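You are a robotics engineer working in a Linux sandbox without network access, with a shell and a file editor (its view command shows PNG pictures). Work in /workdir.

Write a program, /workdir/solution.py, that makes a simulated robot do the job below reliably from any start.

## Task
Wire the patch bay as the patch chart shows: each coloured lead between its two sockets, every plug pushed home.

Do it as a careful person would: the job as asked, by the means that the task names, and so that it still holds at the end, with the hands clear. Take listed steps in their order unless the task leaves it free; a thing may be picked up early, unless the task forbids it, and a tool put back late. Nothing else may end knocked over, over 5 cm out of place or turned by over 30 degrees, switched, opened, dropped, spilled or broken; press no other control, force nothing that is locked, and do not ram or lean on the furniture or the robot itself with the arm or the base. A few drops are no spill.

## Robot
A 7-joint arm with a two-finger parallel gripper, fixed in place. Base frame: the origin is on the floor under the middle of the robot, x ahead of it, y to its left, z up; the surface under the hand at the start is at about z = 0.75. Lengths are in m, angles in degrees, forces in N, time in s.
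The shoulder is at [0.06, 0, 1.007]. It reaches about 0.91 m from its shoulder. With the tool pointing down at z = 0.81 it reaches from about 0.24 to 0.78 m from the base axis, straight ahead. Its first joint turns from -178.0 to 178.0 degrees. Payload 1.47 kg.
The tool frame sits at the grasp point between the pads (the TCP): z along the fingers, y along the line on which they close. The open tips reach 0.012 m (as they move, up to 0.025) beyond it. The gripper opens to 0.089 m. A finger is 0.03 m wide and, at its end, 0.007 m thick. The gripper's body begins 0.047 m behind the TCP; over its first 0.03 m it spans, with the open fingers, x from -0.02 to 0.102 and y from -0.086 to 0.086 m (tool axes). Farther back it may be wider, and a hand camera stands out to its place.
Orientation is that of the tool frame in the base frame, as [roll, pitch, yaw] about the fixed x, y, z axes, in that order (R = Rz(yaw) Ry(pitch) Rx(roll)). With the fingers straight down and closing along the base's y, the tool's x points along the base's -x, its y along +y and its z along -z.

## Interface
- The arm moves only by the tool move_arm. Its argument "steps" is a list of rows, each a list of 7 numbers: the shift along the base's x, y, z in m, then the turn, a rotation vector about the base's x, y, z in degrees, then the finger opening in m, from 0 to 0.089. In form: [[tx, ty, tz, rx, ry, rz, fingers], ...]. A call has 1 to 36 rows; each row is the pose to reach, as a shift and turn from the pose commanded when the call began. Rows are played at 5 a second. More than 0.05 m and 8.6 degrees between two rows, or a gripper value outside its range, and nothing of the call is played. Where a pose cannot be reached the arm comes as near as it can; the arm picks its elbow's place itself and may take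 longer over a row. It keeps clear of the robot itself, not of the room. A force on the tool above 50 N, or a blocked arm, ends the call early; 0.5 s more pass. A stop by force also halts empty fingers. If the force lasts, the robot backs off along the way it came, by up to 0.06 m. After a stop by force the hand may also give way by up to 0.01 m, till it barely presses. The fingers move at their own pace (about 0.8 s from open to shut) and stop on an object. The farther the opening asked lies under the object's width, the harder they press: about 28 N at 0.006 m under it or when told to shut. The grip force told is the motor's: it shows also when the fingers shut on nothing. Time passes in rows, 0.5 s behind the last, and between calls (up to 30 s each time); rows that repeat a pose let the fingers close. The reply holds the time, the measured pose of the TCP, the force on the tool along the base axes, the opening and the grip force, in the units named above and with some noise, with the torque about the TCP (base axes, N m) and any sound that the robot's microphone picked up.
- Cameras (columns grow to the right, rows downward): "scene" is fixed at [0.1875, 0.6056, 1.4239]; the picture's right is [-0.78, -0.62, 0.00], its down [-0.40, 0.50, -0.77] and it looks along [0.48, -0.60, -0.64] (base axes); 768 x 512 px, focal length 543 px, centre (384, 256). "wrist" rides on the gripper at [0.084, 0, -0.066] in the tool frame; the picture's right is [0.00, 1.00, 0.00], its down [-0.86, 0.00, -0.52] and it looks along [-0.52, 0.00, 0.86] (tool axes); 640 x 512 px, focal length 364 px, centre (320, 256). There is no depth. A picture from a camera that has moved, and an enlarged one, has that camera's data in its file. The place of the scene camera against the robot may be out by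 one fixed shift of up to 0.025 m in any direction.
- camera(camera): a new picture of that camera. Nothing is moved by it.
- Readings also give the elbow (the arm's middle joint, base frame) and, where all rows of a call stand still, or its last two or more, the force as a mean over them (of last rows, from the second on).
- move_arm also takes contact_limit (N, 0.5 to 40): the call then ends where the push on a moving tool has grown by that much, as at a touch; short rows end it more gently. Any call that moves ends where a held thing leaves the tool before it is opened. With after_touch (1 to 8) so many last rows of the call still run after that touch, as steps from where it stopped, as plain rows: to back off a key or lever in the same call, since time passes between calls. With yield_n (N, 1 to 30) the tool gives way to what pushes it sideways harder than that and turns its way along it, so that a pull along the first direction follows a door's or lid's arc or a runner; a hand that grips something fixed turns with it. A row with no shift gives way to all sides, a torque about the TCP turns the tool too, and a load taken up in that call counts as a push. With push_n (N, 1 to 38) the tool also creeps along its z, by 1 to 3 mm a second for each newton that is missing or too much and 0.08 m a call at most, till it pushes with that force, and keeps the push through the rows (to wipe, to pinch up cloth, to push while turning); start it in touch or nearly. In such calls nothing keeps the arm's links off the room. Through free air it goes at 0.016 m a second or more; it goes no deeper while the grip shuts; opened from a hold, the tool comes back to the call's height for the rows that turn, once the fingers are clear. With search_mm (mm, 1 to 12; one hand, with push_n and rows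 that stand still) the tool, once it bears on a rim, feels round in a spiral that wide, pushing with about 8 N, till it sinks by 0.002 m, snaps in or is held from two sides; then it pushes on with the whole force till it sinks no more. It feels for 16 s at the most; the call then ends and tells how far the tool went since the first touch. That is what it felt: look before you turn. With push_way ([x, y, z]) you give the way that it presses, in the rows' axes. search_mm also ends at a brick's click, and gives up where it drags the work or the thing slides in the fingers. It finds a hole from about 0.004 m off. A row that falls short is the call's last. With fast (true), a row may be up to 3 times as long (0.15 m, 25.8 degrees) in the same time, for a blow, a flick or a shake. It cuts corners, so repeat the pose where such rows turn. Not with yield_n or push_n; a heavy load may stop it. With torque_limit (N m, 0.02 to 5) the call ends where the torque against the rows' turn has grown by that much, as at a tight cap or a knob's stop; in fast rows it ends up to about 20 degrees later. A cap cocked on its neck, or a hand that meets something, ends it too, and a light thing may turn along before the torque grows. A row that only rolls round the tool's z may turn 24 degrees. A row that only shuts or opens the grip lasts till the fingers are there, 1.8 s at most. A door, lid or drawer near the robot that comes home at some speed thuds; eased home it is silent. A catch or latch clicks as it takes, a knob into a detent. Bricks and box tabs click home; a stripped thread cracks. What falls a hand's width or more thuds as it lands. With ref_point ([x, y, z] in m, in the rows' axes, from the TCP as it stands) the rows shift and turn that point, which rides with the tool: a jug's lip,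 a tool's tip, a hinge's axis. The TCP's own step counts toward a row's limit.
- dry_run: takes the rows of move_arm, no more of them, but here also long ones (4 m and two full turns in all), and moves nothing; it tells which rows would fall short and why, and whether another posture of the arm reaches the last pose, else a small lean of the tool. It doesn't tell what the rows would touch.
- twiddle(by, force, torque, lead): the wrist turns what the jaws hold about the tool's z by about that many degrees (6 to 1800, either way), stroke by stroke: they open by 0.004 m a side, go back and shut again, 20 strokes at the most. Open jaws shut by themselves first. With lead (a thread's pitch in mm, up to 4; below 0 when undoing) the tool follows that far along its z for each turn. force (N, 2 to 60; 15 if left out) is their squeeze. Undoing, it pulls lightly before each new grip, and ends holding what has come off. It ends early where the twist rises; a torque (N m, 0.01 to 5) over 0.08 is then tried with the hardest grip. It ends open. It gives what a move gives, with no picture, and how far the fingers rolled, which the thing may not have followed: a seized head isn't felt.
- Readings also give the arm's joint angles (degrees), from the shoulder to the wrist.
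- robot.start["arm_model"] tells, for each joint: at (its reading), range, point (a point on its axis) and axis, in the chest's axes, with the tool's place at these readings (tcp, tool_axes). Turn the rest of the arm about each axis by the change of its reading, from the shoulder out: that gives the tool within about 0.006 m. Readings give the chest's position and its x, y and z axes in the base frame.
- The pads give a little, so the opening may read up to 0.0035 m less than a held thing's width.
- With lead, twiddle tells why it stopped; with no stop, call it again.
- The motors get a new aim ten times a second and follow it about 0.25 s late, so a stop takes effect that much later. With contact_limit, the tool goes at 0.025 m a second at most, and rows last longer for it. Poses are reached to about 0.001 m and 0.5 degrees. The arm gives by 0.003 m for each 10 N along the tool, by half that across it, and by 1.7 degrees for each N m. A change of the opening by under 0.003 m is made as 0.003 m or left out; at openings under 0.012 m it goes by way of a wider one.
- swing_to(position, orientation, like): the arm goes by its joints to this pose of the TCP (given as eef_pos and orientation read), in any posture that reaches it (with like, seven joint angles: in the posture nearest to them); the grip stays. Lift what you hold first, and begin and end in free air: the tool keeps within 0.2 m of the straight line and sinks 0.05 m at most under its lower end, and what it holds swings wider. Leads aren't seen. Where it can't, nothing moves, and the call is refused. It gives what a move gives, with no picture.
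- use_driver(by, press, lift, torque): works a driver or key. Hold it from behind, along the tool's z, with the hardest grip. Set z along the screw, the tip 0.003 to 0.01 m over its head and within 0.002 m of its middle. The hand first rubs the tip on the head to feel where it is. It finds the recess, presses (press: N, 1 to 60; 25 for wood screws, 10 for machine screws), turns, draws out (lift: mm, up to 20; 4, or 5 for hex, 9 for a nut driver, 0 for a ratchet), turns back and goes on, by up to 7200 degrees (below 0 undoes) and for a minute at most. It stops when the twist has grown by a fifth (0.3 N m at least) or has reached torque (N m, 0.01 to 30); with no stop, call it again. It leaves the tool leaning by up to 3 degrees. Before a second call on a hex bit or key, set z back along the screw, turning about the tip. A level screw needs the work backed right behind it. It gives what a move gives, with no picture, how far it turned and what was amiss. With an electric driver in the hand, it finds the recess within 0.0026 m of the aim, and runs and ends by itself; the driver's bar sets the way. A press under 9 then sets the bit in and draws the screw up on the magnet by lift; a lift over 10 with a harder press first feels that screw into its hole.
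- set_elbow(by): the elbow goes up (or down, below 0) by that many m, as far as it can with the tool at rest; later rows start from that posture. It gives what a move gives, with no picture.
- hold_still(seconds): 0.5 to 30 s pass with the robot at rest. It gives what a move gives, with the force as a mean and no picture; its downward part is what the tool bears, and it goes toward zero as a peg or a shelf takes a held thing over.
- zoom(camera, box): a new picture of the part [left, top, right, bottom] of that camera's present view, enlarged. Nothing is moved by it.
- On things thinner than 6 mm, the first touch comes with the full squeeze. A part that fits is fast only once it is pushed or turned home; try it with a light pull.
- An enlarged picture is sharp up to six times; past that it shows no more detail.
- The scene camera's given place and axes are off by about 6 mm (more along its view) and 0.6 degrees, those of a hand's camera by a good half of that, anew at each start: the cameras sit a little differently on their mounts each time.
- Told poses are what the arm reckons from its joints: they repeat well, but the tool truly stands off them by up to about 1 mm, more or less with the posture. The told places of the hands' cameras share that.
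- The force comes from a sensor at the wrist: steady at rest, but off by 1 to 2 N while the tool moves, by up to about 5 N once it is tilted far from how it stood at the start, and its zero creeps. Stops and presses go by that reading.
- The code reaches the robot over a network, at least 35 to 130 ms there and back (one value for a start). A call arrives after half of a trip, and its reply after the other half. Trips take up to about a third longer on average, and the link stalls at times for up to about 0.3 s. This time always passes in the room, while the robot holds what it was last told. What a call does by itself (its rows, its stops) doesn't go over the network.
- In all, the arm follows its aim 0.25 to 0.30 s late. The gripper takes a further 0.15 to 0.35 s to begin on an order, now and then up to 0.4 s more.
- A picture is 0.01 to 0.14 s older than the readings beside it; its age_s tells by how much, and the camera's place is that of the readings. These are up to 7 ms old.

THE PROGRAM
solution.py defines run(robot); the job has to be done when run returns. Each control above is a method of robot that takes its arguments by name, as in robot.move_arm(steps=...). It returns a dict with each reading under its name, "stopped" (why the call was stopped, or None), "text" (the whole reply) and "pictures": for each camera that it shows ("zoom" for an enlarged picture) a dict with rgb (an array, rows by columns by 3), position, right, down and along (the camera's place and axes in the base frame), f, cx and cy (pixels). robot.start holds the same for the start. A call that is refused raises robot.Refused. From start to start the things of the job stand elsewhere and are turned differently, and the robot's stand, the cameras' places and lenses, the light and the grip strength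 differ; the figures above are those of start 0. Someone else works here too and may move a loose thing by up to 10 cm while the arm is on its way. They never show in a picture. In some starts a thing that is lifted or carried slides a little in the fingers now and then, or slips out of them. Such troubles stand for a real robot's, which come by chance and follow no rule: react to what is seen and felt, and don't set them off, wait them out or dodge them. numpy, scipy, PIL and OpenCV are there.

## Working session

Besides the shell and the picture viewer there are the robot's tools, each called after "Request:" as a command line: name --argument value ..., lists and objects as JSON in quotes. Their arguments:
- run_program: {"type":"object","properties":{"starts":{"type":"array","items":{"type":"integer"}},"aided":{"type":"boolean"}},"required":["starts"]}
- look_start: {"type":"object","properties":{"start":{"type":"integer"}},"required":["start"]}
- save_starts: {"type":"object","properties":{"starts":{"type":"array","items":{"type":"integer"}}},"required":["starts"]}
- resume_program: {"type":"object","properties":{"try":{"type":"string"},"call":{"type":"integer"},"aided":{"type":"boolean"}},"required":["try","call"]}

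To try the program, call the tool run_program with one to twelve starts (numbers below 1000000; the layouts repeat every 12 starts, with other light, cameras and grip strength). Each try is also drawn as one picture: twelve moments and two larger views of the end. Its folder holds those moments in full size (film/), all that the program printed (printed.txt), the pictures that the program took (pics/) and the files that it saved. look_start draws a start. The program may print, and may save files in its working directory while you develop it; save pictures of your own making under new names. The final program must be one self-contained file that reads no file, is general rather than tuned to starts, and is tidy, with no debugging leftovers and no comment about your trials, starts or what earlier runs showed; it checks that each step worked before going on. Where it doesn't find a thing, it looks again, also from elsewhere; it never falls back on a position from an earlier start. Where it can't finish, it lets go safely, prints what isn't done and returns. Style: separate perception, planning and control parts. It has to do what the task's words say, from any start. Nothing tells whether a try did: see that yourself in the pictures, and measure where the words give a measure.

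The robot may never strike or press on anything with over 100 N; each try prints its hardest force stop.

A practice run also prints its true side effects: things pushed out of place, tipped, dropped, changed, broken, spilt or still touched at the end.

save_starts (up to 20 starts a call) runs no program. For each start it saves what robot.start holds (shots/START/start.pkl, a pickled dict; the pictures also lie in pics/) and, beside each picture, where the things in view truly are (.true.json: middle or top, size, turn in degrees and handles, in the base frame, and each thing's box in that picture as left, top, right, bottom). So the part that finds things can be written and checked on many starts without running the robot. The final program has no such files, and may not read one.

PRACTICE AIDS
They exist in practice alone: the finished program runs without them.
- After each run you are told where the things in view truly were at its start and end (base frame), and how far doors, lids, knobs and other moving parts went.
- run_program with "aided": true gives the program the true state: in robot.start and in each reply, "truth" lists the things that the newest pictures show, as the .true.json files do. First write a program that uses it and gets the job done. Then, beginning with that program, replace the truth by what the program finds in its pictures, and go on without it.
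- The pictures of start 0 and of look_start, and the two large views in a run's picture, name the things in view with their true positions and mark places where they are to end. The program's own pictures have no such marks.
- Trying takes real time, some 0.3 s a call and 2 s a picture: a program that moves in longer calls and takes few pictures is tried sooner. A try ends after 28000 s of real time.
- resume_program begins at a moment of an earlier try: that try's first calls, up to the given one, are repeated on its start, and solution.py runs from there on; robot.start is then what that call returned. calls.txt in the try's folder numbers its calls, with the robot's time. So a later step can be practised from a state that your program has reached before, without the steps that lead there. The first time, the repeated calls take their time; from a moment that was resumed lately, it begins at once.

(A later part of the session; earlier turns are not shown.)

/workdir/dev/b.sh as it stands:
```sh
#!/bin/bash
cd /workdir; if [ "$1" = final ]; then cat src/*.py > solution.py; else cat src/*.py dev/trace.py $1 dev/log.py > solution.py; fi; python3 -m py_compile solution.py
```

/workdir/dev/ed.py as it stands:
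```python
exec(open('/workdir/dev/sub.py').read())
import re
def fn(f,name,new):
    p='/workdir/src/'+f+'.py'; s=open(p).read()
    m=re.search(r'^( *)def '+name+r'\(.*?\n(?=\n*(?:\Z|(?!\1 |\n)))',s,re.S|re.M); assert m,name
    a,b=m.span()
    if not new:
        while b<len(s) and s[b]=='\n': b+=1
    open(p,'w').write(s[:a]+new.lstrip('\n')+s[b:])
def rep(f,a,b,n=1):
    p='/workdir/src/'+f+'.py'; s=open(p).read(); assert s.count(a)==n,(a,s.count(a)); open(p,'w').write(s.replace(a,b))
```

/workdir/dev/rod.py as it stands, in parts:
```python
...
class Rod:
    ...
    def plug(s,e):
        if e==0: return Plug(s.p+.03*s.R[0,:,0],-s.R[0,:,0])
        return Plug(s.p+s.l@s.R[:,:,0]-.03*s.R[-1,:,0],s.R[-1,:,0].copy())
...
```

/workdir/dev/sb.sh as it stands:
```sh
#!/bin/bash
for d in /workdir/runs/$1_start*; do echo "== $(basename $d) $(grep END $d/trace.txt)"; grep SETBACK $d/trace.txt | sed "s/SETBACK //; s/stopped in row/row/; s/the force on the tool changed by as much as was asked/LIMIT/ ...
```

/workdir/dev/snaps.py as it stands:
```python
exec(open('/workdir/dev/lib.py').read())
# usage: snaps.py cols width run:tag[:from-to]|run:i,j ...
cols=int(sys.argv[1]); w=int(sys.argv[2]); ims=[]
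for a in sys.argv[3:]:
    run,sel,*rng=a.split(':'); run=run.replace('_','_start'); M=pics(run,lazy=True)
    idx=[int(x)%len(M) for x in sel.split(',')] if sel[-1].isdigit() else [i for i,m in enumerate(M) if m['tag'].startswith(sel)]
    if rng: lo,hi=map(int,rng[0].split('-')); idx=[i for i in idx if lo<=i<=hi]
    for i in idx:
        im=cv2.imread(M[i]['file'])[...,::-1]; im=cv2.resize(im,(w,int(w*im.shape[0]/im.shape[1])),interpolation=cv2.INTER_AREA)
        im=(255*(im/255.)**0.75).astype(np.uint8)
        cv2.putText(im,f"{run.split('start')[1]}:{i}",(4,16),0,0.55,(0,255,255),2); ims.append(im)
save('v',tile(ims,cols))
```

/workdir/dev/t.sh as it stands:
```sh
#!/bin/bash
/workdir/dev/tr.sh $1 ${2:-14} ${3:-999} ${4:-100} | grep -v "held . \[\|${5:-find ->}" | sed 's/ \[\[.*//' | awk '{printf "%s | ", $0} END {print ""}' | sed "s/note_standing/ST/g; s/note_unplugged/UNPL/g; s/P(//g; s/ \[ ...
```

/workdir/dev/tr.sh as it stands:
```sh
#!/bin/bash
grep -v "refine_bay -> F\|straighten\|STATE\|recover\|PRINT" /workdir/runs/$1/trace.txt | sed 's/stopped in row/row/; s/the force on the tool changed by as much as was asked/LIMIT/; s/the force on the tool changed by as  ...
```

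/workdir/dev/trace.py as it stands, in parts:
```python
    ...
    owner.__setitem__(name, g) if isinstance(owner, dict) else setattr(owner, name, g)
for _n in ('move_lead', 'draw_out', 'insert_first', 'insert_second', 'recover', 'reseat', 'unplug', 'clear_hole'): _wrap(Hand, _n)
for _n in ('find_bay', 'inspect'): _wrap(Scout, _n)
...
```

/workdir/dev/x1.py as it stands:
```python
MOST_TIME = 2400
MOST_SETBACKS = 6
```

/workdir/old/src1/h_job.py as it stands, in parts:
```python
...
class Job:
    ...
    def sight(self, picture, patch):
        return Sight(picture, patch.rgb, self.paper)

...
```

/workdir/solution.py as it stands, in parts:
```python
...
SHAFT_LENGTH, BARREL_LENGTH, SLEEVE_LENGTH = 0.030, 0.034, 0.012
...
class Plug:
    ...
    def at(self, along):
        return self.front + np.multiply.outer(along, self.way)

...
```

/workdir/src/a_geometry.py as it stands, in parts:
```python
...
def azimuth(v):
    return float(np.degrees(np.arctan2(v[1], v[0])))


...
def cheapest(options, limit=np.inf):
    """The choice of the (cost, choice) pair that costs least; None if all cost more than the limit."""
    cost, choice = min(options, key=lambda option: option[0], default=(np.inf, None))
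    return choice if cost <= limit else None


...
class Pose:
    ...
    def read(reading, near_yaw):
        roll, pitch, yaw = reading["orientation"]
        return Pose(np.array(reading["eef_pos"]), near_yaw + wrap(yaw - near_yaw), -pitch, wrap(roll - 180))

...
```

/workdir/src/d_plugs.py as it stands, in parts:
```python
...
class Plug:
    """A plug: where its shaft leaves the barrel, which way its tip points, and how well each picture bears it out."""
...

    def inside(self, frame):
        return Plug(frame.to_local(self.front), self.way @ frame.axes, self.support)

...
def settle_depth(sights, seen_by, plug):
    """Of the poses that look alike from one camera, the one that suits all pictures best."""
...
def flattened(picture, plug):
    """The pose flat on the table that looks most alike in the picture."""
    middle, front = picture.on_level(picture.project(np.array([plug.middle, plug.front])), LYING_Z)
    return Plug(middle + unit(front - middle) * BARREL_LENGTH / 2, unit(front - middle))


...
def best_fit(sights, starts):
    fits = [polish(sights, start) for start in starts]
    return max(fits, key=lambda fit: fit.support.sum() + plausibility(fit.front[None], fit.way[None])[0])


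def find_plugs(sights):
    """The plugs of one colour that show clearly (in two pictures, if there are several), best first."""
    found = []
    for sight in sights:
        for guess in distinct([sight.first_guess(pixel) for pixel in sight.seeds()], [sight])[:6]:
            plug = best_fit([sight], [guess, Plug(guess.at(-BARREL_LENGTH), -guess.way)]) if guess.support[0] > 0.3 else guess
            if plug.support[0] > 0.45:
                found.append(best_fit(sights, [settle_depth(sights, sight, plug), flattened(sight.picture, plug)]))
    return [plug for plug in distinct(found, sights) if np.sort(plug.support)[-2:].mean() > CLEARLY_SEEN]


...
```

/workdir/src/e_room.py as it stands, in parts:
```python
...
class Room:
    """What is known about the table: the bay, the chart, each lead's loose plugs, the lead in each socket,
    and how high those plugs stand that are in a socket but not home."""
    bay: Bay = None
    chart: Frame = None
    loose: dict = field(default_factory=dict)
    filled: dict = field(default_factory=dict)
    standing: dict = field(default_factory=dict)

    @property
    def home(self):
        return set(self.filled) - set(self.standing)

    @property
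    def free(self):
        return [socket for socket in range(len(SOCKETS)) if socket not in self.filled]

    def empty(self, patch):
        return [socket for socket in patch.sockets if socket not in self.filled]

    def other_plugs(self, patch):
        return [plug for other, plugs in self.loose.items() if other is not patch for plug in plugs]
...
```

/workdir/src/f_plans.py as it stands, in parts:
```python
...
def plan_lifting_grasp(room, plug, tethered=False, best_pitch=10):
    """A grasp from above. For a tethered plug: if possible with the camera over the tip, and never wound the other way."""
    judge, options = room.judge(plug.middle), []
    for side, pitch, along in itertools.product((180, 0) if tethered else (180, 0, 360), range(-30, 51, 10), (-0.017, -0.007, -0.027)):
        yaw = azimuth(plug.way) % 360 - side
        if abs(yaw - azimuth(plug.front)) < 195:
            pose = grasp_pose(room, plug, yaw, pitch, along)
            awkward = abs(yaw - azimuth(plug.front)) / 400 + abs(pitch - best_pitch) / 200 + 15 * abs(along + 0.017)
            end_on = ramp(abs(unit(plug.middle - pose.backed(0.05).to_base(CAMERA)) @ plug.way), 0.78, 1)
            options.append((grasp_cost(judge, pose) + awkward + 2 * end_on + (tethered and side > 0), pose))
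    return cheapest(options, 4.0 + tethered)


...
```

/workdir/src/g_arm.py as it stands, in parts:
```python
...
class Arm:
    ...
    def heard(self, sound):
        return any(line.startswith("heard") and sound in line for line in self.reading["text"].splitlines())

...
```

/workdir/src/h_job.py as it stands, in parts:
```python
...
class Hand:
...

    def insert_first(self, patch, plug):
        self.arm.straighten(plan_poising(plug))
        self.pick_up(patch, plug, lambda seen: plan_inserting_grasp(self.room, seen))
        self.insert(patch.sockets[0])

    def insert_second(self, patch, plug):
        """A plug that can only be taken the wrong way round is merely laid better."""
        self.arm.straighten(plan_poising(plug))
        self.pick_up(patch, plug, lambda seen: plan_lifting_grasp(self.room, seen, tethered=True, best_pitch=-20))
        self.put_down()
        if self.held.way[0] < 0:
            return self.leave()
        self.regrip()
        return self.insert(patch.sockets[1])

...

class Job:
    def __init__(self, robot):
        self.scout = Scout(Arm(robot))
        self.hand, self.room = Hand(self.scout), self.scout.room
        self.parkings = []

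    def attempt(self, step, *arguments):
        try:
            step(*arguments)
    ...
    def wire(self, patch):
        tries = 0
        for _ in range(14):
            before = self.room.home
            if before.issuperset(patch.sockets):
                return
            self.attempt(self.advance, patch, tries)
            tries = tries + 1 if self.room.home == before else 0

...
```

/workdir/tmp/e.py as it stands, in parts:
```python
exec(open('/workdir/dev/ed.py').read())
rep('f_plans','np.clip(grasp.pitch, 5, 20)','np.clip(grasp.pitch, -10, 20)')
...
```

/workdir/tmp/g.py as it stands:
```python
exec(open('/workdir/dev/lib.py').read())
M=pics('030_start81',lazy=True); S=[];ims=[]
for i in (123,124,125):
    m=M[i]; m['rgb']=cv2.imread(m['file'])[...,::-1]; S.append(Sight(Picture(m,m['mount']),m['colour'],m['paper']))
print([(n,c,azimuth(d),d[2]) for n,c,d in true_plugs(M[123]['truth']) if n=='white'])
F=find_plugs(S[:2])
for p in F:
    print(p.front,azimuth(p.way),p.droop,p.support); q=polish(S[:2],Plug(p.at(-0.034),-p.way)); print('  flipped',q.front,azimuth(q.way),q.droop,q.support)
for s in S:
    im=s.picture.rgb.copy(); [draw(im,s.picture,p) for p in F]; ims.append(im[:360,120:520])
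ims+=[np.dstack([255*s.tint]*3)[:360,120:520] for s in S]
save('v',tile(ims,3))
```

View /workdir/tmp/v.png

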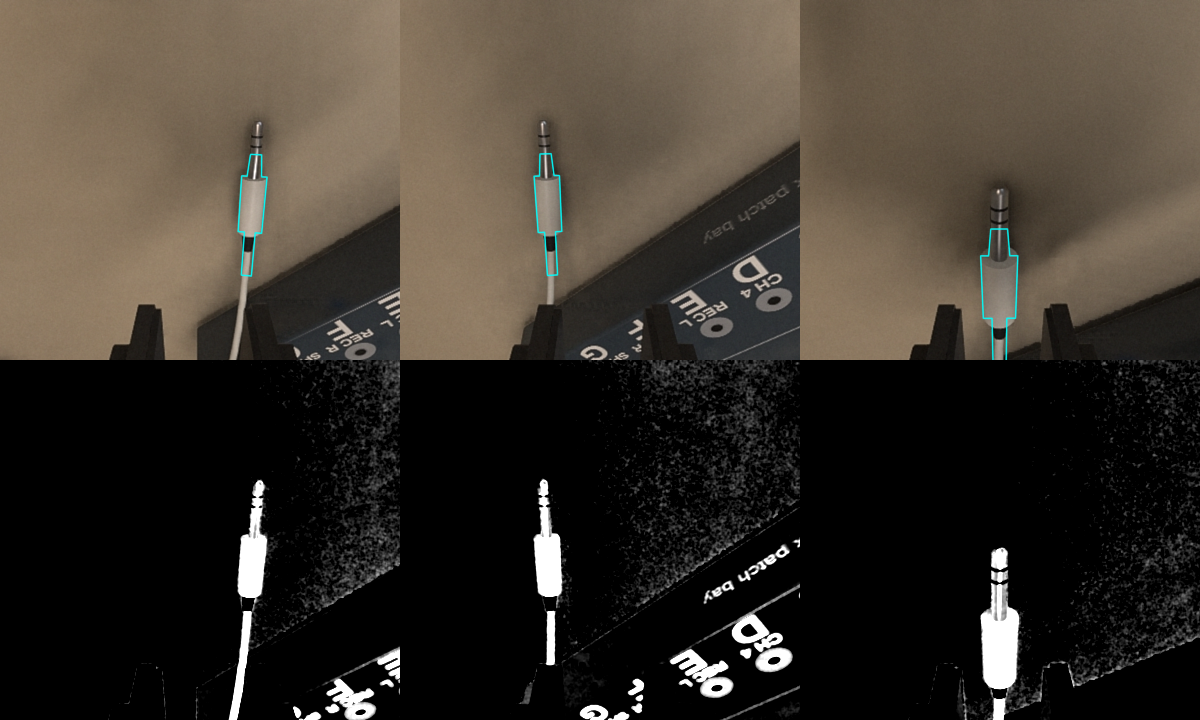

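```bash
cd /workdir && python3 - <<'E'
exec(open('dev/ed.py').read())
rep('d_plugs','''    def inside(self''','''    @property
    def flipped(self):
        return Plug(self.at(-BARREL_LENGTH), -self.way)

    def inside(self''')
rep('d_plugs','[guess, Plug(guess.at(-BARREL_LENGTH), -guess.way)]','[guess, guess.flipped]')
rep('d_plugs','''                found.append(best_fit(sights, [settle_depth(sights, sight, plug), flattened(sight.picture, plug)]))''',
'''                plug = best_fit(sights, [settle_depth(sights, sight, plug), flattened(sight.picture, plug)])
                found.append(best_fit(sights, [plug, plug.flipped]))''')
rep('f_plans','if abs(yaw - azimuth(plug.front)) < 195:','if abs(yaw - azimuth(plug.front)) < (210 if tethered else 195):')
rep('f_plans','+ (tethered and side > 0), pose))\n    return cheapest(options, 4.0 + tethered)','+ 2 * (tethered and side > 0), pose))\n    return cheapest(options, 5.5 if tethered else 4.0)')
rep('h_job','''        for _ in range(14):
            before = self.room.home
            if before.issuperset(patch.sockets):''','''        for _ in range(24):
            before = self.room.home
            if before.issuperset(patch.sockets) or self.scout.arm.reading["time_s"] > MOST_SECONDS:''')
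rep('h_job','''class Job:''','''MOST_SECONDS = 6500


class Job:''')
E
python3 tmp/g.py; printf 'MOST_TIME = 2800\nMOST_SETBACKS = 10\n' > dev/x1.py; sed -i "s/'move_lead', 'draw_out',/'move_lead', 'draw_out', 'slide_out',/" dev/trace.py; dev/b.sh dev/x1.py
```

```text
[('white', array([ 0.64 , -0.22 ,  0.805]), -180.0, np.float64(-1.0)), ('white', array([ 0.4504, -0.2187,  0.7583]), 147.00000000000003, np.float64(-0.20791169081775945))]
[ 0.4513 -0.2171  0.76  ] 141.95966234086805 11.81780063650774 [0.9315 0.9698]
  flipped [ 0.4761 -0.237   0.7671] -39.35820931558397 -13.417529266912709 [0.849  0.8608]
```

Request:
run_program --starts '[84,85,86,87,88,89,90,91,92,93,94,95]' --aided false

```text
start 84: the program ran to its end; ended at 1562 s after 630 calls; force stops 0; side effects: none; picture: runs/031_start84/film.png
truly, at the start (base frame, m): green patch lead middle [0.607, 0.322, 0.753]; green plug middle [0.488, 0.347, 0.757], turned -91.0 degrees; green plug middle [0.487, 0.301, 0.757], turned -91.0 degrees; white patch lead middle [0.589, 0.223, 0.753]; white plug middle [0.468, 0.245, 0.757], turned -89.0 degrees; white plug middle [0.469, 0.199, 0.757], turned -89.0 degrees; red patch lead middle [0.81, 0.153, 0.753]; red plug middle [0.695, 0.193, 0.757], turned -98.0 degrees; red plug middle [0.688, 0.148, 0.757], turned -98.0 degrees; blue patch lead middle [0.669, -0.28, 0.753]; blue plug middle [0.549, -0.256, 0.757], turned -90.0 degrees; blue plug middle [0.549, -0.302, 0.757], turned -90.0 degrees; yellow patch lead middle [0.711, -0.361, 0.754]; yellow plug middle [0.592, -0.334, 0.757], turned -92.0 degrees; yellow plug middle [0.591, -0.38, 0.757], turned -92.0 degrees; purple patch lead middle [0.589, -0.38, 0.753]
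truly, at the end (base frame, m): green patch lead middle [0.601, -0.048, 0.893]; green plug middle [0.659, -0.04, 0.813], turned 173.0 degrees; green plug middle [0.601, 0.039, 0.813], turned -171.0 degrees; white patch lead middle [0.607, -0.147, 0.893]; white plug middle [0.65, -0.112, 0.813], turned 176.0 degrees; white plug middle [0.589, -0.068, 0.813], turned -163.0 degrees; red patch lead middle [0.63, 0.036, 0.922]; red plug middle [0.671, 0.067, 0.813], turned 176.0 degrees; red plug middle [0.605, 0.075, 0.813], turned -169.0 degrees; blue patch lead middle [0.597, -0.181, 0.891]; blue plug middle [0.646, -0.147, 0.813], turned 173.0 degrees; blue plug middle [0.585, -0.104, 0.813], turned -115.0 degrees; yellow patch lead middle [0.629, -0.003, 0.929]; yellow plug middle [0.667, 0.031, 0.813], turned 178.0 degrees; yellow plug middle [0.597, 0.003, 0.813], turned -92.0 degrees; purple patch lead middle [0.609, -0.134, 0.927]
All leads are wired.
12 home 0 setbacks

start 85: the program ran to its end; ended at 1664 s after 663 calls; force stops 0; side effects: none; picture: runs/031_start85/film.png
truly, at the start (base frame, m): green patch lead middle [0.55, 0.426, 0.753]; green plug middle [0.435, 0.385, 0.757], turned -60.0 degrees; green plug middle [0.458, 0.346, 0.757], turned -60.0 degrees; white patch lead middle [0.765, 0.256, 0.753]; white plug middle [0.653, 0.304, 0.757], turned -102.0 degrees; white plug middle [0.643, 0.259, 0.757], turned -102.0 degrees; red patch lead middle [0.518, 0.136, 0.753]; red plug middle [0.411, 0.134, 0.757], turned -97.0 degrees; red plug middle [0.405, 0.089, 0.757], turned -97.0 degrees; blue patch lead middle [0.697, -0.282, 0.753]; blue plug middle [0.58, -0.246, 0.757], turned -97.0 degrees; blue plug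 middle [0.575, -0.291, 0.757], turned -97.0 degrees; yellow patch lead middle [0.569, -0.403, 0.753]; yellow plug middle [0.471, -0.333, 0.757], turned -118.0 degrees; purple patch lead middle [0.724, -0.445, 0.753]; purple plug middle [0.603, -0.458, 0.757], turned -73.0 degrees
truly, at the end (base frame, m): green patch lead middle [0.548, -0.033, 0.901]; green plug middle [0.603, -0.022, 0.813], turned 180.0 degrees; green plug middle [0.534, 0.047, 0.813], turned -107.0 degrees; white patch lead middle [0.568, -0.135, 0.889]; white plug middle [0.605, -0.094, 0.813], turned -175.0 degrees; white plug middle [0.538, -0.061, 0.813], turned -104.0 degrees; red patch lead middle [0.546, 0.056, 0.885]; red plug middle [0.598, 0.086, 0.813], turned -174.0 degrees; red plug middle [0.532, 0.083, 0.813], turned -131.0 degrees; blue patch lead middle [0.565, -0.173, 0.883]; blue plug middle [0.607, -0.13, 0.813], turned 177.0 degrees; blue plug middle [0.539, -0.097, 0.813], turned -106.0 degrees; yellow patch lead middle [0.566, 0.027, 0.932]; yellow plug middle [0.6, 0.05, 0.813], turned -162.0 degrees; yellow plug middle [0.535, 0.011, 0.813], turned -42.0 degrees; purple patch lead middle [0.581, -0.126, 0.927]
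All leads are wired.
12 home 0 setbacks

start 86: the program ran to its end; ended at 1595 s after 608 calls; force stops 0; side effects: none; picture: runs/031_start86/film.png
truly, at the start (base frame, m): green patch lead middle [0.526, 0.388, 0.753]; green plug middle [0.427, 0.419, 0.757], turned -119.0 degrees; green plug middle [0.405, 0.379, 0.757], turned -119.0 degrees; white patch lead middle [0.782, 0.339, 0.753]; white plug middle [0.67, 0.387, 0.757], turned -104.0 degrees; white plug middle [0.659, 0.343, 0.757], turned -104.0 degrees; red patch lead middle [0.592, 0.354, 0.753]; red plug middle [0.478, 0.308, 0.757], turned -57.0 degrees; red plug middle [0.503, 0.27, 0.757], turned -57.0 degrees; blue patch lead middle [0.691, -0.164, 0.753]; blue plug middle [0.571, -0.142, 0.757], turned -90.0 degrees; blue plug middle [0.572, -0.188, 0.757], turned -90.0 degrees; yellow patch lead middle [0.654, -0.278, 0.753]; yellow plug middle [0.535, -0.252, 0.757], turned -91.0 degrees; yellow plug middle [0.534, -0.298, 0.757], turned -91.0 degrees; purple patch lead middle [0.754, -0.283, 0.756]
truly, at the end (base frame, m): green patch lead middle [0.552, 0.054, 0.899]; green plug middle [0.587, 0.077, 0.813], turned -152.0 degrees; green plug middle [0.507, 0.133, 0.813], turned -112.0 degrees; white patch lead middle [0.576, -0.041, 0.891]; white plug middle [0.603, 0.007, 0.813], turned -160.0 degrees; white plug middle [0.531, 0.028, 0.813], turned -151.0 degrees; red patch lead middle [0.535, 0.141, 0.923]; red plug middle [0.564, 0.183, 0.813], turned -163.0 degrees; red plug middle [0.499, 0.168, 0.813], turned -153.0 degrees; blue patch lead middle [0.576, -0.077, 0.886]; blue plug middle [0.611, -0.028, 0.813], turned -164.0 degrees; blue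 plug middle [0.538, -0.007, 0.813], turned -94.0 degrees; yellow patch lead middle [0.559, 0.098, 0.925]; yellow plug middle [0.572, 0.148, 0.813], turned -162.0 degrees; yellow plug middle [0.515, 0.098, 0.813], turned -59.0 degrees; purple patch lead middle [0.575, -0.027, 0.928]
All leads are wired.
12 home 0 setbacks

start 87: the program ran to its end; ended at 1555 s after 632 calls; force stops 0; side effects: none; picture: runs/031_start87/film.png
truly, at the start (base frame, m): green patch lead middle [0.539, 0.253, 0.756]; green plug middle [0.452, 0.337, 0.757], turned -123.0 degrees; green plug middle [0.424, 0.297, 0.757], turned -122.0 degrees; white patch lead middle [0.514, 0.224, 0.755]; white plug middle [0.398, 0.183, 0.757], turned -58.0 degrees; white plug middle [0.422, 0.144, 0.757], turned -61.0 degrees; red patch lead middle [0.707, 0.158, 0.753]; red plug middle [0.589, 0.189, 0.757], turned -94.0 degrees; red plug middle [0.586, 0.144, 0.757], turned -94.0 degrees; blue patch lead middle [0.535, -0.198, 0.753]; blue plug middle [0.426, -0.143, 0.757], turned -106.0 degrees; blue plug middle [0.414, -0.188, 0.757], turned -106.0 degrees; yellow patch lead middle [0.743, -0.328, 0.753]; yellow plug middle [0.622, -0.337, 0.757], turned -75.0 degrees; yellow plug middle [0.634, -0.382, 0.757], turned -75.0 degrees; purple patch lead middle [0.633, -0.527, 0.753]
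truly, at the end (base frame, m): green patch lead middle [0.595, -0.053, 0.901]; green plug middle [0.583, 0.026, 0.813], turned -2.0 degrees; green plug middle [0.648, -0.046, 0.813], turned -171.0 degrees; white patch lead middle [0.596, -0.126, 0.921]; white plug middle [0.647, -0.119, 0.813], turned -167.0 degrees; white plug middle [0.582, -0.082, 0.813], turned 77.0 degrees; red patch lead middle [0.578, 0.015, 0.876]; red plug middle [0.649, 0.061, 0.813], turned -172.0 degrees; red plug middle [0.583, 0.062, 0.813], turned -142.0 degrees; blue patch lead middle [0.601, -0.166, 0.918]; blue plug middle [0.647, -0.154, 0.813], turned -166.0 degrees; blue plug middle [0.581, -0.118, 0.813], turned 160.0 degrees; yellow patch lead middle [0.609, -0.033, 0.896]; yellow plug middle [0.649, 0.025, 0.813], turned -173.0 degrees; yellow plug middle [0.582, -0.01, 0.813], turned -22.0 degrees; purple patch lead middle [0.599, -0.143, 0.924]
All leads are wired.
12 home 0 setbacks

start 88: the program ran to its end; ended at 1482 s after 603 calls; force stops 0; side effects: none; picture: runs/031_start88/film.png
truly, at the start (base frame, m): green patch lead middle [0.528, 0.325, 0.753]; green plug middle [0.419, 0.271, 0.757], turned -53.0 degrees; green plug middle [0.447, 0.234, 0.757], turned -53.0 degrees; white patch lead middle [0.734, 0.291, 0.753]; white plug middle [0.615, 0.317, 0.757], turned -91.0 degrees; white plug middle [0.614, 0.271, 0.757], turned -91.0 degrees; red patch lead middle [0.76, 0.185, 0.753]; red plug middle [0.66, 0.219, 0.757], turned -86.0 degrees; red plug middle [0.663, 0.173, 0.757], turned -86.0 degrees; blue patch lead middle [0.759, -0.23, 0.753]; blue plug middle [0.643, -0.267, 0.757], turned -62.0 degrees; blue plug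 middle [0.665, -0.307, 0.757], turned -62.0 degrees; yellow patch lead middle [0.627, -0.37, 0.753]; yellow plug middle [0.527, -0.3, 0.757], turned -114.0 degrees; yellow plug middle [0.508, -0.342, 0.757], turned -114.0 degrees; purple patch lead middle [0.621, -0.452, 0.753]
truly, at the end (base frame, m): green patch lead middle [0.556, -0.046, 0.883]; green plug middle [0.615, -0.036, 0.813], turned -180.0 degrees; green plug middle [0.557, 0.042, 0.813], turned -116.0 degrees; white patch lead middle [0.566, -0.135, 0.907]; white plug middle [0.608, -0.108, 0.813], turned -175.0 degrees; white plug middle [0.546, -0.066, 0.813], turned -148.0 degrees; red patch lead middle [0.594, 0.089, 0.913]; red plug middle [0.626, 0.071, 0.813], turned -175.0 degrees; red plug middle [0.56, 0.078, 0.813], turned 70.0 degrees; blue patch lead middle [0.555, -0.181, 0.87]; blue plug middle [0.604, -0.144, 0.813], turned 173.0 degrees; blue plug middle [0.542, -0.101, 0.813], turned -113.0 degrees; yellow patch lead middle [0.592, -0.004, 0.927]; yellow plug middle [0.622, 0.035, 0.813], turned -176.0 degrees; yellow plug middle [0.553, 0.006, 0.813], turned -74.0 degrees; purple patch lead middle [0.566, -0.13, 0.927]
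All leads are wired.
12 home 0 setbacks

start 89: the program ran to its end; ended at 1528 s after 622 calls; force stops 0; side effects: none; picture: runs/031_start89/film.png
truly, at the start (base frame, m): green patch lead middle [0.536, 0.313, 0.753]; green plug middle [0.421, 0.272, 0.757], turned -60.0 degrees; green plug middle [0.444, 0.232, 0.757], turned -60.0 degrees; white patch lead middle [0.756, 0.281, 0.753]; white plug middle [0.635, 0.295, 0.757], turned -86.0 degrees; white plug middle [0.638, 0.249, 0.757], turned -86.0 degrees; red patch lead middle [0.671, 0.17, 0.753]; red plug middle [0.554, 0.205, 0.757], turned -96.0 degrees; red plug middle [0.55, 0.16, 0.757], turned -96.0 degrees; blue patch lead middle [0.771, -0.27, 0.753]; blue plug middle [0.649, -0.266, 0.757], turned -81.0 degrees; blue plug middle [0.657, -0.312, 0.757], turned -81.0 degrees; yellow patch lead middle [0.591, -0.312, 0.753]; yellow plug middle [0.483, -0.252, 0.757], turned -92.0 degrees; yellow plug middle [0.481, -0.297, 0.757], turned -92.0 degrees; purple patch lead middle [0.648, -0.498, 0.753]
truly, at the end (base frame, m): green patch lead middle [0.527, -0.033, 0.902]; green plug middle [0.583, -0.021, 0.813], turned 179.0 degrees; green plug middle [0.513, 0.047, 0.813], turned -104.0 degrees; white patch lead middle [0.551, -0.134, 0.89]; white plug middle [0.587, -0.093, 0.813], turned 179.0 degrees; white plug middle [0.519, -0.061, 0.813], turned -103.0 degrees; red patch lead middle [0.508, 0.037, 0.882]; red plug middle [0.576, 0.087, 0.813], turned -179.0 degrees; red plug middle [0.51, 0.083, 0.813], turned -140.0 degrees; blue patch lead middle [0.548, -0.172, 0.885]; blue plug middle [0.589, -0.129, 0.813], turned -175.0 degrees; blue plug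 middle [0.521, -0.097, 0.813], turned -102.0 degrees; yellow patch lead middle [0.527, 0.009, 0.924]; yellow plug middle [0.579, 0.051, 0.813], turned -176.0 degrees; yellow plug middle [0.515, 0.011, 0.813], turned -123.0 degrees; purple patch lead middle [0.566, -0.122, 0.926]
All leads are wired.
12 home 0 setbacks

start 90: the program ran to its end; ended at 1736 s after 683 calls; force stops 0; side effects: none; picture: runs/031_start90/film.png
truly, at the start (base frame, m): green patch lead middle [0.717, 0.452, 0.753]; green plug middle [0.599, 0.42, 0.757], turned -64.0 degrees; green plug middle [0.62, 0.378, 0.757], turned -64.0 degrees; white patch lead middle [0.56, 0.287, 0.755]; white plug middle [0.445, 0.292, 0.759], turned 79.0 degrees; white plug middle [0.445, 0.252, 0.757], turned 113.0 degrees; red patch lead middle [0.562, 0.211, 0.753]; red plug middle [0.446, 0.171, 0.757], turned -62.0 degrees; red plug middle [0.467, 0.137, 0.757], turned -63.0 degrees; blue patch lead middle [0.6, -0.25, 0.753]; blue plug middle [0.48, -0.224, 0.757], turned -88.0 degrees; blue plug middle [0.481, -0.27, 0.757], turned -88.0 degrees; yellow patch lead middle [0.651, -0.407, 0.753]; yellow plug middle [0.55, -0.339, 0.757], turned -114.0 degrees; yellow plug middle [0.532, -0.381, 0.757], turned -111.0 degrees; purple patch lead middle [0.719, -0.474, 0.757]
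truly, at the end (base frame, m): green patch lead middle [0.611, -0.058, 0.885]; green plug middle [0.67, -0.045, 0.813], turned -179.0 degrees; green plug middle [0.604, 0.027, 0.813], turned -110.0 degrees; white patch lead middle [0.612, -0.14, 0.909]; white plug middle [0.604, -0.081, 0.813], turned 7.0 degrees; white plug middle [0.67, -0.117, 0.813], turned -14.0 degrees; red patch lead middle [0.64, 0.022, 0.917]; red plug middle [0.67, 0.063, 0.813], turned -179.0 degrees; red plug middle [0.604, 0.063, 0.813], turned -106.0 degrees; blue patch lead middle [0.626, -0.193, 0.881]; blue plug middle [0.67, -0.153, 0.813], turned -180.0 degrees; blue plug middle [0.604, -0.117, 0.813], turned -105.0 degrees; yellow patch lead middle [0.641, -0.014, 0.928]; yellow plug middle [0.67, 0.027, 0.813], turned 179.0 degrees; yellow plug middle [0.604, -0.009, 0.813], turned -71.0 degrees; purple patch lead middle [0.631, -0.14, 0.925]
All leads are wired.
12 home 2 setbacks

start 91: the program ran to its end; ended at 1673 s after 664 calls; force stops 0; side effects: none; picture: runs/031_start91/film.png
truly, at the start (base frame, m): green patch lead middle [0.524, 0.421, 0.753]; green plug middle [0.408, 0.4, 0.757], turned -77.0 degrees; green plug middle [0.418, 0.356, 0.757], turned -77.0 degrees; white patch lead middle [0.69, 0.379, 0.753]; white plug middle [0.57, 0.404, 0.757], turned -91.0 degrees; white plug middle [0.569, 0.358, 0.757], turned -91.0 degrees; red patch lead middle [0.592, 0.278, 0.753]; red plug middle [0.47, 0.29, 0.757], turned -85.0 degrees; red plug middle [0.474, 0.244, 0.757], turned -85.0 degrees; blue patch lead middle [0.749, -0.177, 0.753]; blue plug middle [0.649, -0.155, 0.757], turned -94.0 degrees; blue plug middle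 [0.646, -0.201, 0.757], turned -94.0 degrees; yellow patch lead middle [0.601, -0.242, 0.753]; yellow plug middle [0.479, -0.242, 0.757], turned -78.0 degrees; yellow plug middle [0.488, -0.287, 0.757], turned -78.0 degrees; purple patch lead middle [0.703, -0.385, 0.753]
truly, at the end (base frame, m): green patch lead middle [0.531, 0.051, 0.892]; green plug middle [0.582, 0.065, 0.813], turned -167.0 degrees; green plug middle [0.52, 0.14, 0.813], turned -141.0 degrees; white patch lead middle [0.532, -0.037, 0.907]; white plug middle [0.578, -0.007, 0.813], turned -170.0 degrees; white plug middle [0.514, 0.032, 0.813], turned 168.0 degrees; red patch lead middle [0.555, 0.129, 0.914]; red plug middle [0.587, 0.172, 0.813], turned 165.0 degrees; red plug middle [0.521, 0.176, 0.813], turned -105.0 degrees; blue patch lead middle [0.559, -0.077, 0.883]; blue plug middle [0.576, -0.043, 0.813], turned 178.0 degrees; blue plug middle [0.512, -0.004, 0.813], turned -139.0 degrees; yellow patch lead middle [0.554, 0.075, 0.876]; yellow plug middle [0.585, 0.136, 0.813], turned -177.0 degrees; yellow plug middle [0.518, 0.104, 0.813], turned -11.0 degrees; purple patch lead middle [0.528, -0.026, 0.926]
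All leads are wired.
12 home 1 setbacks

start 92: the program ran to its end; ended at 1910 s after 754 calls; force stops 0; side effects: none; picture: runs/031_start92/film.png
truly, at the start (base frame, m): green patch lead middle [0.61, 0.433, 0.753]; green plug middle [0.491, 0.407, 0.757], turned -67.0 degrees; green plug middle [0.509, 0.365, 0.757], turned -67.0 degrees; white patch lead middle [0.579, 0.26, 0.753]; white plug middle [0.458, 0.28, 0.757], turned -88.0 degrees; white plug middle [0.46, 0.234, 0.757], turned -88.0 degrees; red patch lead middle [0.697, 0.204, 0.753]; red plug middle [0.575, 0.199, 0.757], turned -77.0 degrees; red plug middle [0.585, 0.154, 0.757], turned -77.0 degrees; blue patch lead middle [0.644, -0.244, 0.753]; blue plug middle [0.523, -0.255, 0.757], turned -74.0 degrees; blue plug middle [0.536, -0.299, 0.757], turned -74.0 degrees; yellow patch lead middle [0.694, -0.349, 0.753]; yellow plug middle [0.572, -0.346, 0.757], turned -81.0 degrees; yellow plug middle [0.579, -0.391, 0.757], turned -81.0 degrees; purple patch lead middle [0.702, -0.422, 0.753]
truly, at the end (base frame, m): green patch lead middle [0.514, -0.053, 0.883]; green plug middle [0.57, -0.033, 0.813], turned -176.0 degrees; green plug middle [0.5, 0.036, 0.813], turned -139.0 degrees; white patch lead middle [0.54, -0.146, 0.889]; white plug middle [0.573, -0.105, 0.813], turned -165.0 degrees; white plug middle [0.506, -0.072, 0.813], turned -104.0 degrees; red patch lead middle [0.53, 0.038, 0.923]; red plug middle [0.564, 0.075, 0.813], turned -165.0 degrees; red plug middle [0.498, 0.072, 0.813], turned -162.0 degrees; blue patch lead middle [0.535, -0.185, 0.856]; blue plug middle [0.575, -0.141, 0.813], turned -176.0 degrees; blue plug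 middle [0.507, -0.108, 0.813], turned -104.0 degrees; yellow patch lead middle [0.545, -0.002, 0.927]; yellow plug middle [0.566, 0.039, 0.813], turned -165.0 degrees; yellow plug middle [0.502, 0.0, 0.814], turned -39.0 degrees; purple patch lead middle [0.559, -0.141, 0.923]
All leads are wired.
12 home 2 setbacks

start 93: the program ran to its end; ended at 2854 s after 1121 calls; force stops 0; side effects: none; picture: runs/031_start93/film.png
truly, at the start (base frame, m): green patch lead middle [0.7, 0.326, 0.753]; green plug middle [0.58, 0.303, 0.757], turned -68.0 degrees; green plug middle [0.598, 0.26, 0.757], turned -68.0 degrees; white patch lead middle [0.648, 0.157, 0.753]; white plug middle [0.536, 0.207, 0.757], turned -103.0 degrees; white plug middle [0.526, 0.162, 0.757], turned -103.0 degrees; red patch lead middle [0.541, -0.031, 0.753]; red plug middle [0.452, 0.052, 0.757], turned -122.0 degrees; red plug middle [0.427, 0.014, 0.757], turned -122.0 degrees; blue patch lead middle [0.523, -0.304, 0.754]; blue plug middle [0.452, -0.245, 0.757], turned -67.0 degrees; blue plug middle [0.47, -0.287, 0.757], turned -67.0 degrees; yellow patch lead middle [0.553, -0.436, 0.753]; yellow plug middle [0.441, -0.387, 0.757], turned -103.0 degrees; yellow plug middle [0.431, -0.432, 0.757], turned -103.0 degrees; purple patch lead middle [0.604, -0.516, 0.753]
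truly, at the end (base frame, m): green patch lead middle [0.577, -0.158, 0.906]; green plug middle [0.633, -0.149, 0.813], turned -180.0 degrees; green plug middle [0.562, -0.082, 0.813], turned -103.0 degrees; white patch lead middle [0.604, -0.266, 0.878]; white plug middle [0.638, -0.22, 0.813], turned -176.0 degrees; white plug middle [0.57, -0.19, 0.813], turned -133.0 degrees; red patch lead middle [0.408, 0.253, 0.759]; blue patch lead middle [0.551, -0.299, 0.804]; blue plug middle [0.641, -0.257, 0.813], turned 138.0 degrees; blue plug middle [0.469, -0.241, 0.757], turned -84.0 degrees; yellow patch lead middle [0.579, -0.095, 0.93]; yellow plug middle [0.565, -0.118, 0.813], turned 113.0 degrees; yellow plug middle [0.628, -0.077, 0.813], turned -3.0 degrees; purple patch lead middle [0.626, -0.258, 0.923]; purple plug middle [0.636, -0.185, 0.813], turned -174.0 degrees; purple plug middle [0.577, -0.297, 0.813], turned -90.0 degrees
cut short
9 home 3 setbacks

start 94: the program ran to its end; ended at 1946 s after 782 calls; force stops 0; side effects: none; picture: runs/031_start94/film.png
truly, at the start (base frame, m): green patch lead middle [0.55, 0.406, 0.753]; green plug middle [0.461, 0.49, 0.757], turned -123.0 degrees; green plug middle [0.436, 0.451, 0.757], turned -123.0 degrees; white patch lead middle [0.639, 0.323, 0.754]; white plug middle [0.543, 0.395, 0.757], turned -121.0 degrees; white plug middle [0.52, 0.355, 0.757], turned -121.0 degrees; red patch lead middle [0.735, 0.25, 0.753]; red plug middle [0.617, 0.283, 0.757], turned -95.0 degrees; red plug middle [0.613, 0.237, 0.757], turned -95.0 degrees; blue patch lead middle [0.67, -0.164, 0.753]; blue plug middle [0.549, -0.151, 0.757], turned -85.0 degrees; blue plug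 middle [0.553, -0.197, 0.757], turned -85.0 degrees; yellow patch lead middle [0.568, -0.262, 0.753]; yellow plug middle [0.453, -0.221, 0.757], turned -99.0 degrees; yellow plug middle [0.446, -0.266, 0.757], turned -99.0 degrees; purple patch lead middle [0.786, -0.299, 0.753]
truly, at the end (base frame, m): green patch lead middle [0.555, 0.06, 0.913]; green plug middle [0.536, 0.131, 0.813], turned 13.0 degrees; green plug middle [0.606, 0.064, 0.813], turned 17.0 degrees; white patch lead middle [0.578, -0.052, 0.887]; white plug middle [0.611, -0.008, 0.813], turned 176.0 degrees; white plug middle [0.543, 0.023, 0.813], turned -132.0 degrees; red patch lead middle [0.528, 0.128, 0.893]; red plug middle [0.599, 0.172, 0.813], turned -174.0 degrees; red plug middle [0.533, 0.167, 0.813], turned -161.0 degrees; blue patch lead middle [0.573, -0.088, 0.883]; blue plug middle [0.613, -0.044, 0.813], turned -175.0 degrees; blue plug middle [0.545, -0.012, 0.813], turned -103.0 degrees; yellow patch lead middle [0.558, 0.106, 0.93]; yellow plug middle [0.601, 0.136, 0.813], turned -175.0 degrees; yellow plug middle [0.538, 0.095, 0.813], turned -128.0 degrees; purple patch lead middle [0.586, -0.035, 0.928]
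All leads are wired.
12 home 7 setbacks

start 95: the program ran to its end; ended at 1784 s after 704 calls; force stops 0; side effects: none; picture: runs/031_start95/film.png
truly, at the start (base frame, m): green patch lead middle [0.571, 0.238, 0.753]; green plug middle [0.475, 0.314, 0.757], turned -117.0 degrees; green plug middle [0.454, 0.273, 0.757], turned -117.0 degrees; white patch lead middle [0.734, 0.271, 0.753]; white plug middle [0.629, 0.333, 0.757], turned -110.0 degrees; white plug middle [0.614, 0.29, 0.757], turned -110.0 degrees; red patch lead middle [0.599, 0.084, 0.753]; red plug middle [0.488, 0.136, 0.757], turned -104.0 degrees; red plug middle [0.477, 0.091, 0.757], turned -104.0 degrees; blue patch lead middle [0.822, -0.175, 0.753]; blue plug middle [0.708, -0.217, 0.757], turned -59.0 degrees; blue plug middle [0.732, -0.257, 0.757], turned -59.0 degrees; yellow patch lead middle [0.671, -0.219, 0.753]; yellow plug middle [0.549, -0.224, 0.757], turned -77.0 degrees; yellow plug middle [0.559, -0.269, 0.757], turned -77.0 degrees; purple patch lead middle [0.604, -0.346, 0.753]
truly, at the end (base frame, m): green patch lead middle [0.637, 0.012, 0.889]; green plug middle [0.688, 0.027, 0.813], turned 175.0 degrees; green plug middle [0.626, 0.102, 0.813], turned -110.0 degrees; white patch lead middle [0.646, -0.085, 0.887]; white plug middle [0.684, -0.045, 0.813], turned 177.0 degrees; white plug middle [0.62, -0.006, 0.813], turned -153.0 degrees; red patch lead middle [0.684, 0.143, 0.916]; red plug middle [0.693, 0.135, 0.813], turned -154.0 degrees; red plug middle [0.627, 0.138, 0.813], turned -50.0 degrees; blue patch lead middle [0.639, -0.119, 0.886]; blue plug middle [0.683, -0.081, 0.813], turned -177.0 degrees;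 blue plug middle [0.618, -0.042, 0.813], turned -112.0 degrees; yellow patch lead middle [0.659, 0.039, 0.893]; yellow plug middle [0.691, 0.099, 0.813], turned 176.0 degrees; yellow plug middle [0.624, 0.066, 0.813], turned -16.0 degrees; purple patch lead middle [0.657, -0.072, 0.927]
All leads are wired.
12 home 0 setbacks
```

```bash
cd /workdir; cp -r src old/src6; dev/sb.sh 031 170; dev/t.sh 031_start93 14 999 170 | sed -E 's/REGRIP 3/RG/g; s/insert_second/i2/g; s/insert_first/i1/g; s/move_lead/mv/g; s/ 0\.75[0-9]\]/]/g'; python3 tmp/j2.py 031; grep -h "standing_height" runs/031*/trace.txt | awk '{print $NF}' | sort | uniq -c; grep -c "heard.*\(pop\|thud\)" runs/031*/moves.txt | grep -v ":0"; grep -h "HEIGHT \(4\|15\) " runs/031*/trace.txt | awk '{printf "%s ",$4}'
```

```text
== 031_start84 #168 END 12 home 0 setbacks 1561.7
== 031_start85 #173 END 12 home 0 setbacks 1663.7
== 031_start86 #164 END 12 home 0 setbacks 1594.5
== 031_start87 #165 END 12 home 0 setbacks 1555.2
== 031_start88 #162 END 12 home 0 setbacks 1482.0
== 031_start89 #165 END 12 home 0 setbacks 1528.3
== 031_start90 #185 END 12 home 2 setbacks 1735.7
== 031_start91 #176 END 12 home 1 setbacks 1673.2
#79 row 5: LIMIT [insert_second, regrip] 
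== 031_start92 #204 END 12 home 2 setbacks 1910.1
#100 the plug does not enter the socket [insert_second, insert, enter] 
#147 a pose is out of reach [move_lead, lay, move, play] 
== 031_start93 #275 END 9 home 3 setbacks 2853.5
#99 the plug keeps shifting [insert_second, pick_up, close_in] 
#110 row 5: LIMIT [insert_second, regrip] 
#117 the fingers missed the barrel [insert_second, regrip, shut_on] 
== 031_start94 #216 END 12 home 7 setbacks 1946.0
#47 row 13: LIMIT [move_lead, pick_up, shut_on, move_until_touch] 
#54 row 12: LIMIT [move_lead, pick_up, shut_on, move_until_touch] 
#70 row 8: LIMIT [move_lead, pick_up, shut_on, move_until_touch] 
#77 row 12: LIMIT [move_lead, pick_up, shut_on, move_until_touch] 
#120 row 11: LIMIT [move_lead, pick_up, shut_on, move_until_touch] 
#126 row 14: LIMIT [move_lead, pick_up, shut_on, move_until_touch] 
#132 row 12: LIMIT [move_lead, pick_up, shut_on, move_until_touch] 
== 031_start95 #181 END 12 home 0 setbacks 1783.9
#15 mv red [0.445 0.053 0.764] az150 dr-13 | #18 draw_out [0.547 -0.008] | #19 find_bay | #22 mv yellow [0.423 -0.431 0.760] az167 dr-4 | #27 mv blue [0.444 -0.248] az-158 dr0 | #30 draw_out [0.531 -0.213] | #31 find_bay | #33 mv blue [0.307 -0.263] az-148 dr0 | #38 i1 blue [0.438 -0.163] az90 dr-0 | #44 ST 6 blue 0.011 | #45 HEIGHT 6 0.4 | #47 i2 blue [0.418 -0.322] az-98 dr-0 | #52 i2 blue [0.345 -0.272] az180 dr0 | #57 i2 blue [0.342 -0.268] az178 dr-0 | #62 i2 blue [0.342 -0.267] az178 dr0 | #67 i2 blue [0.344 -0.265] az175 dr0 | #72 unplug 6 | #72 UNPL 6 | #74 mv blue [0.274 -0.356] az-84 dr0 | #79 mv blue [0.427 -0.167] az123 dr0 | #84 i1 blue [0.428 -0.167] az124 dr-0 | #90 ST 6 blue 0.011 | #91 HEIGHT 6 0.2 | #93 i2 blue [0.462 -0.267] az-156 dr-0 | #99 SETBACK the plug keeps shifting [i2, pick_up, close_in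] | #100 find_bay | #102 i2 blue [0.454 -0.201] az-168 dr-0 | #107 i2 blue [0.486 -0.122] az129 dr-0 | #110 SETBACK row 5: LIMIT [i2, regrip, move] | #111 find_bay | #113 i2 blue [0.413 -0.236] az157 dr-0 | #117 RG [9.2 -3.6 11.8] 14.9 s45 k-13 | #117 SETBACK the fingers missed the barrel [i2, regrip, shut_on] | #118 find_bay | #120 i2 blue [0.378 -0.261] az-178 dr0 | #125 unplug 6 | #125 UNPL 6 | #127 mv blue [0.309 -0.179] az127 dr-0 | #132 mv blue [0.401 -0.284] az1 dr1 | #137 i1 blue [0.355 -0.191] az120 dr0 | #143 ST 6 blue 0.011 | #144 HEIGHT 6 0.1 | #146 unplug 6 | #146 UNPL 6 | #148 mv blue [0.371 -0.339] az14 dr-0 | #153 i1 blue [0.424 -0.169] az127 dr0 | #159 ST 6 blue 0.010 | #160 HEIGHT 6 0.4 | #162 mv white [0.528 0.207 0.762] az164 dr18 | #167 i1 white [0.428 -0.129 0.761] az105 dr17 | #173 ST 5 white 0.011 | #174 HEIGHT 5 0.1 | #176 i2 white [0.404 -0.183 0.762] az148 dr18 | #180 RG [2.8 0. 5.5] 5.7 s31 | #183 ST 12 white 0.011 | #184 HEIGHT 12 0.0 | #186 mv purple [0.480 -0.554] az-174 dr-2 | #191 i1 purple [0.429 -0.164] az90 dr-1 | #197 ST 4 purple 0.011 | #198 HEIGHT 4 -0.2 | #200 i2 purple [0.432 -0.165] az139 dr-1 | #204 RG [-4.3 0. -4.1] 7.6 s29 | #207 ST 15 purple 0.011 | #208 HEIGHT 15 0.3 | #210 mv green [0.590 0.256] az-159 dr0 | #215 i1 green [0.404 -0.055] az97 dr-0 | #221 ST 3 green 0.011 | #222 HEIGHT 3 -0.1 | #224 i2 green [0.442 -0.115] az128 dr0 | #228 RG [-5.2 0. -5.1] 7.9 s29 | #231 ST 9 green 0.011 | #232 HEIGHT 9 -0.0 | #242 inspect | #242 find_bay | #247 sh None | #247 UNPL 0 | #247 sh None | #247 UNPL 8 | #247 sh None | #247 UNPL 1 | #247 sh None | #247 UNPL 10 | #247 sh 0.000 | #247 sh 0.000 | #247 sh 0.000 | #247 sh 0.000 | #247 sh None | #247 sh None | #247 sh 0.000 | #247 sh None | #247 UNPL 13 | #247 inspect -> False | #247 mv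 yellow [0.407 0.441] az-140 dr-0 | #252 mv yellow [0.413 0.007] az130 dr-0 | #257 i1 yellow [0.414 0.010] az124 dr0 | #263 ST 1 yellow 0.010 | #264 HEIGHT 1 -0.2 | #266 i2 yellow [0.385 -0.036 0.767] az149 dr-17 | #270 RG [-1.2 0. -0.7] 5.8 s31 | #273 ST 10 yellow 0.011 | #274 HEIGHT 10 0.2 | #275 END 9 home 3 setbacks 2853.5 | 
== runs/031_start84
== runs/031_start85
== runs/031_start86
== runs/031_start87
== runs/031_start88
== runs/031_start89
  OOR 135 [ 0.41 -0.01  1.  ] 186 [-174.   24.  169.  134. -176.  -38.  -14.]
  OOR 135 [ 0.44 -0.    1.08] 185 [-173.   18.  171.  116. -176.  -49.  -10.]
  OOR 135 [ 0.44 -0.    1.08] 185 [-173.   18.  171.  116. -176.  -49.  -10.]
== runs/031_start90
== runs/031_start91
== runs/031_start92
  OOR 147 [0.31 0.03 1.2 ] 308 [-44. -51.  25. 113.  16. 105.  31.]
  OOR 148 [0.31 0.03 1.2 ] 308 [-44. -51.  25. 112.  16. 106.  32.]
== runs/031_start93
== runs/031_start94
== runs/031_start95
    111 0.0000
     33 None
runs/031_start92/moves.txt:2
runs/031_start93/moves.txt:5
0.1 0.4 0.2 0.3 0.3 0.1 -0.1 0.6 0.1 1.0 -0.1 0.3 0.3 1.9 -0.2 0.6 0.2 2.0 1.5 -0.2 0.3 -0.2 1.1 0.1 0.3 
```

```bash
cd /workdir && for s in 84 85 86 87 88 89 90 91 92 94 95; do echo $s $(grep "standing_height" runs/031_start$s/trace.txt | tail -12 | awk '{print $NF}' | sed 's/0.0000/0/') '|' $(grep "HEIGHT 15 " runs/031_start$s/trace.txt); done; python3 dev/snaps.py 2 640 030_84:0 2>/dev/null; python3 dev/snaps.py 2 640 031_84:-4,-3,-2,-1
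```

```text
84 0 0 0 0 0 0 0 0 0 0 0 0 | #89 HEIGHT 15 0.4
85 0 0 0 0 0 0 0 0 0 None 0 None | #91 HEIGHT 15 0.3
86 0 0 0 0 0 0 0 0 0 None 0 None | #84 HEIGHT 15 0.1
87 0 0 0 0 0 None 0 0 None None 0 0 | #85 HEIGHT 15 0.6
88 0 0 0 0 0 0 0 0 0 None 0 None | #84 HEIGHT 15 1.0
89 0 0 0 0 0 0 0 0 0 None 0 None | #84 HEIGHT 15 0.3
90 0 0 0 0 0 0 0 0 0 None 0 0 | #101 HEIGHT 15 1.9
91 0 0 0 0 0 0 0 0 None None 0 0 | #90 HEIGHT 15 0.6
92 None 0 0 None 0 None 0 0 None None None None | #111 HEIGHT 15 2.0 #118 HEIGHT 15 1.5
94 0 0 0 0 0 None 0 0 0 None 0 0 | #115 HEIGHT 15 1.1
95 0 0 0 0 0 0 0 0 None None 0 None | #98 HEIGHT 15 0.3
```

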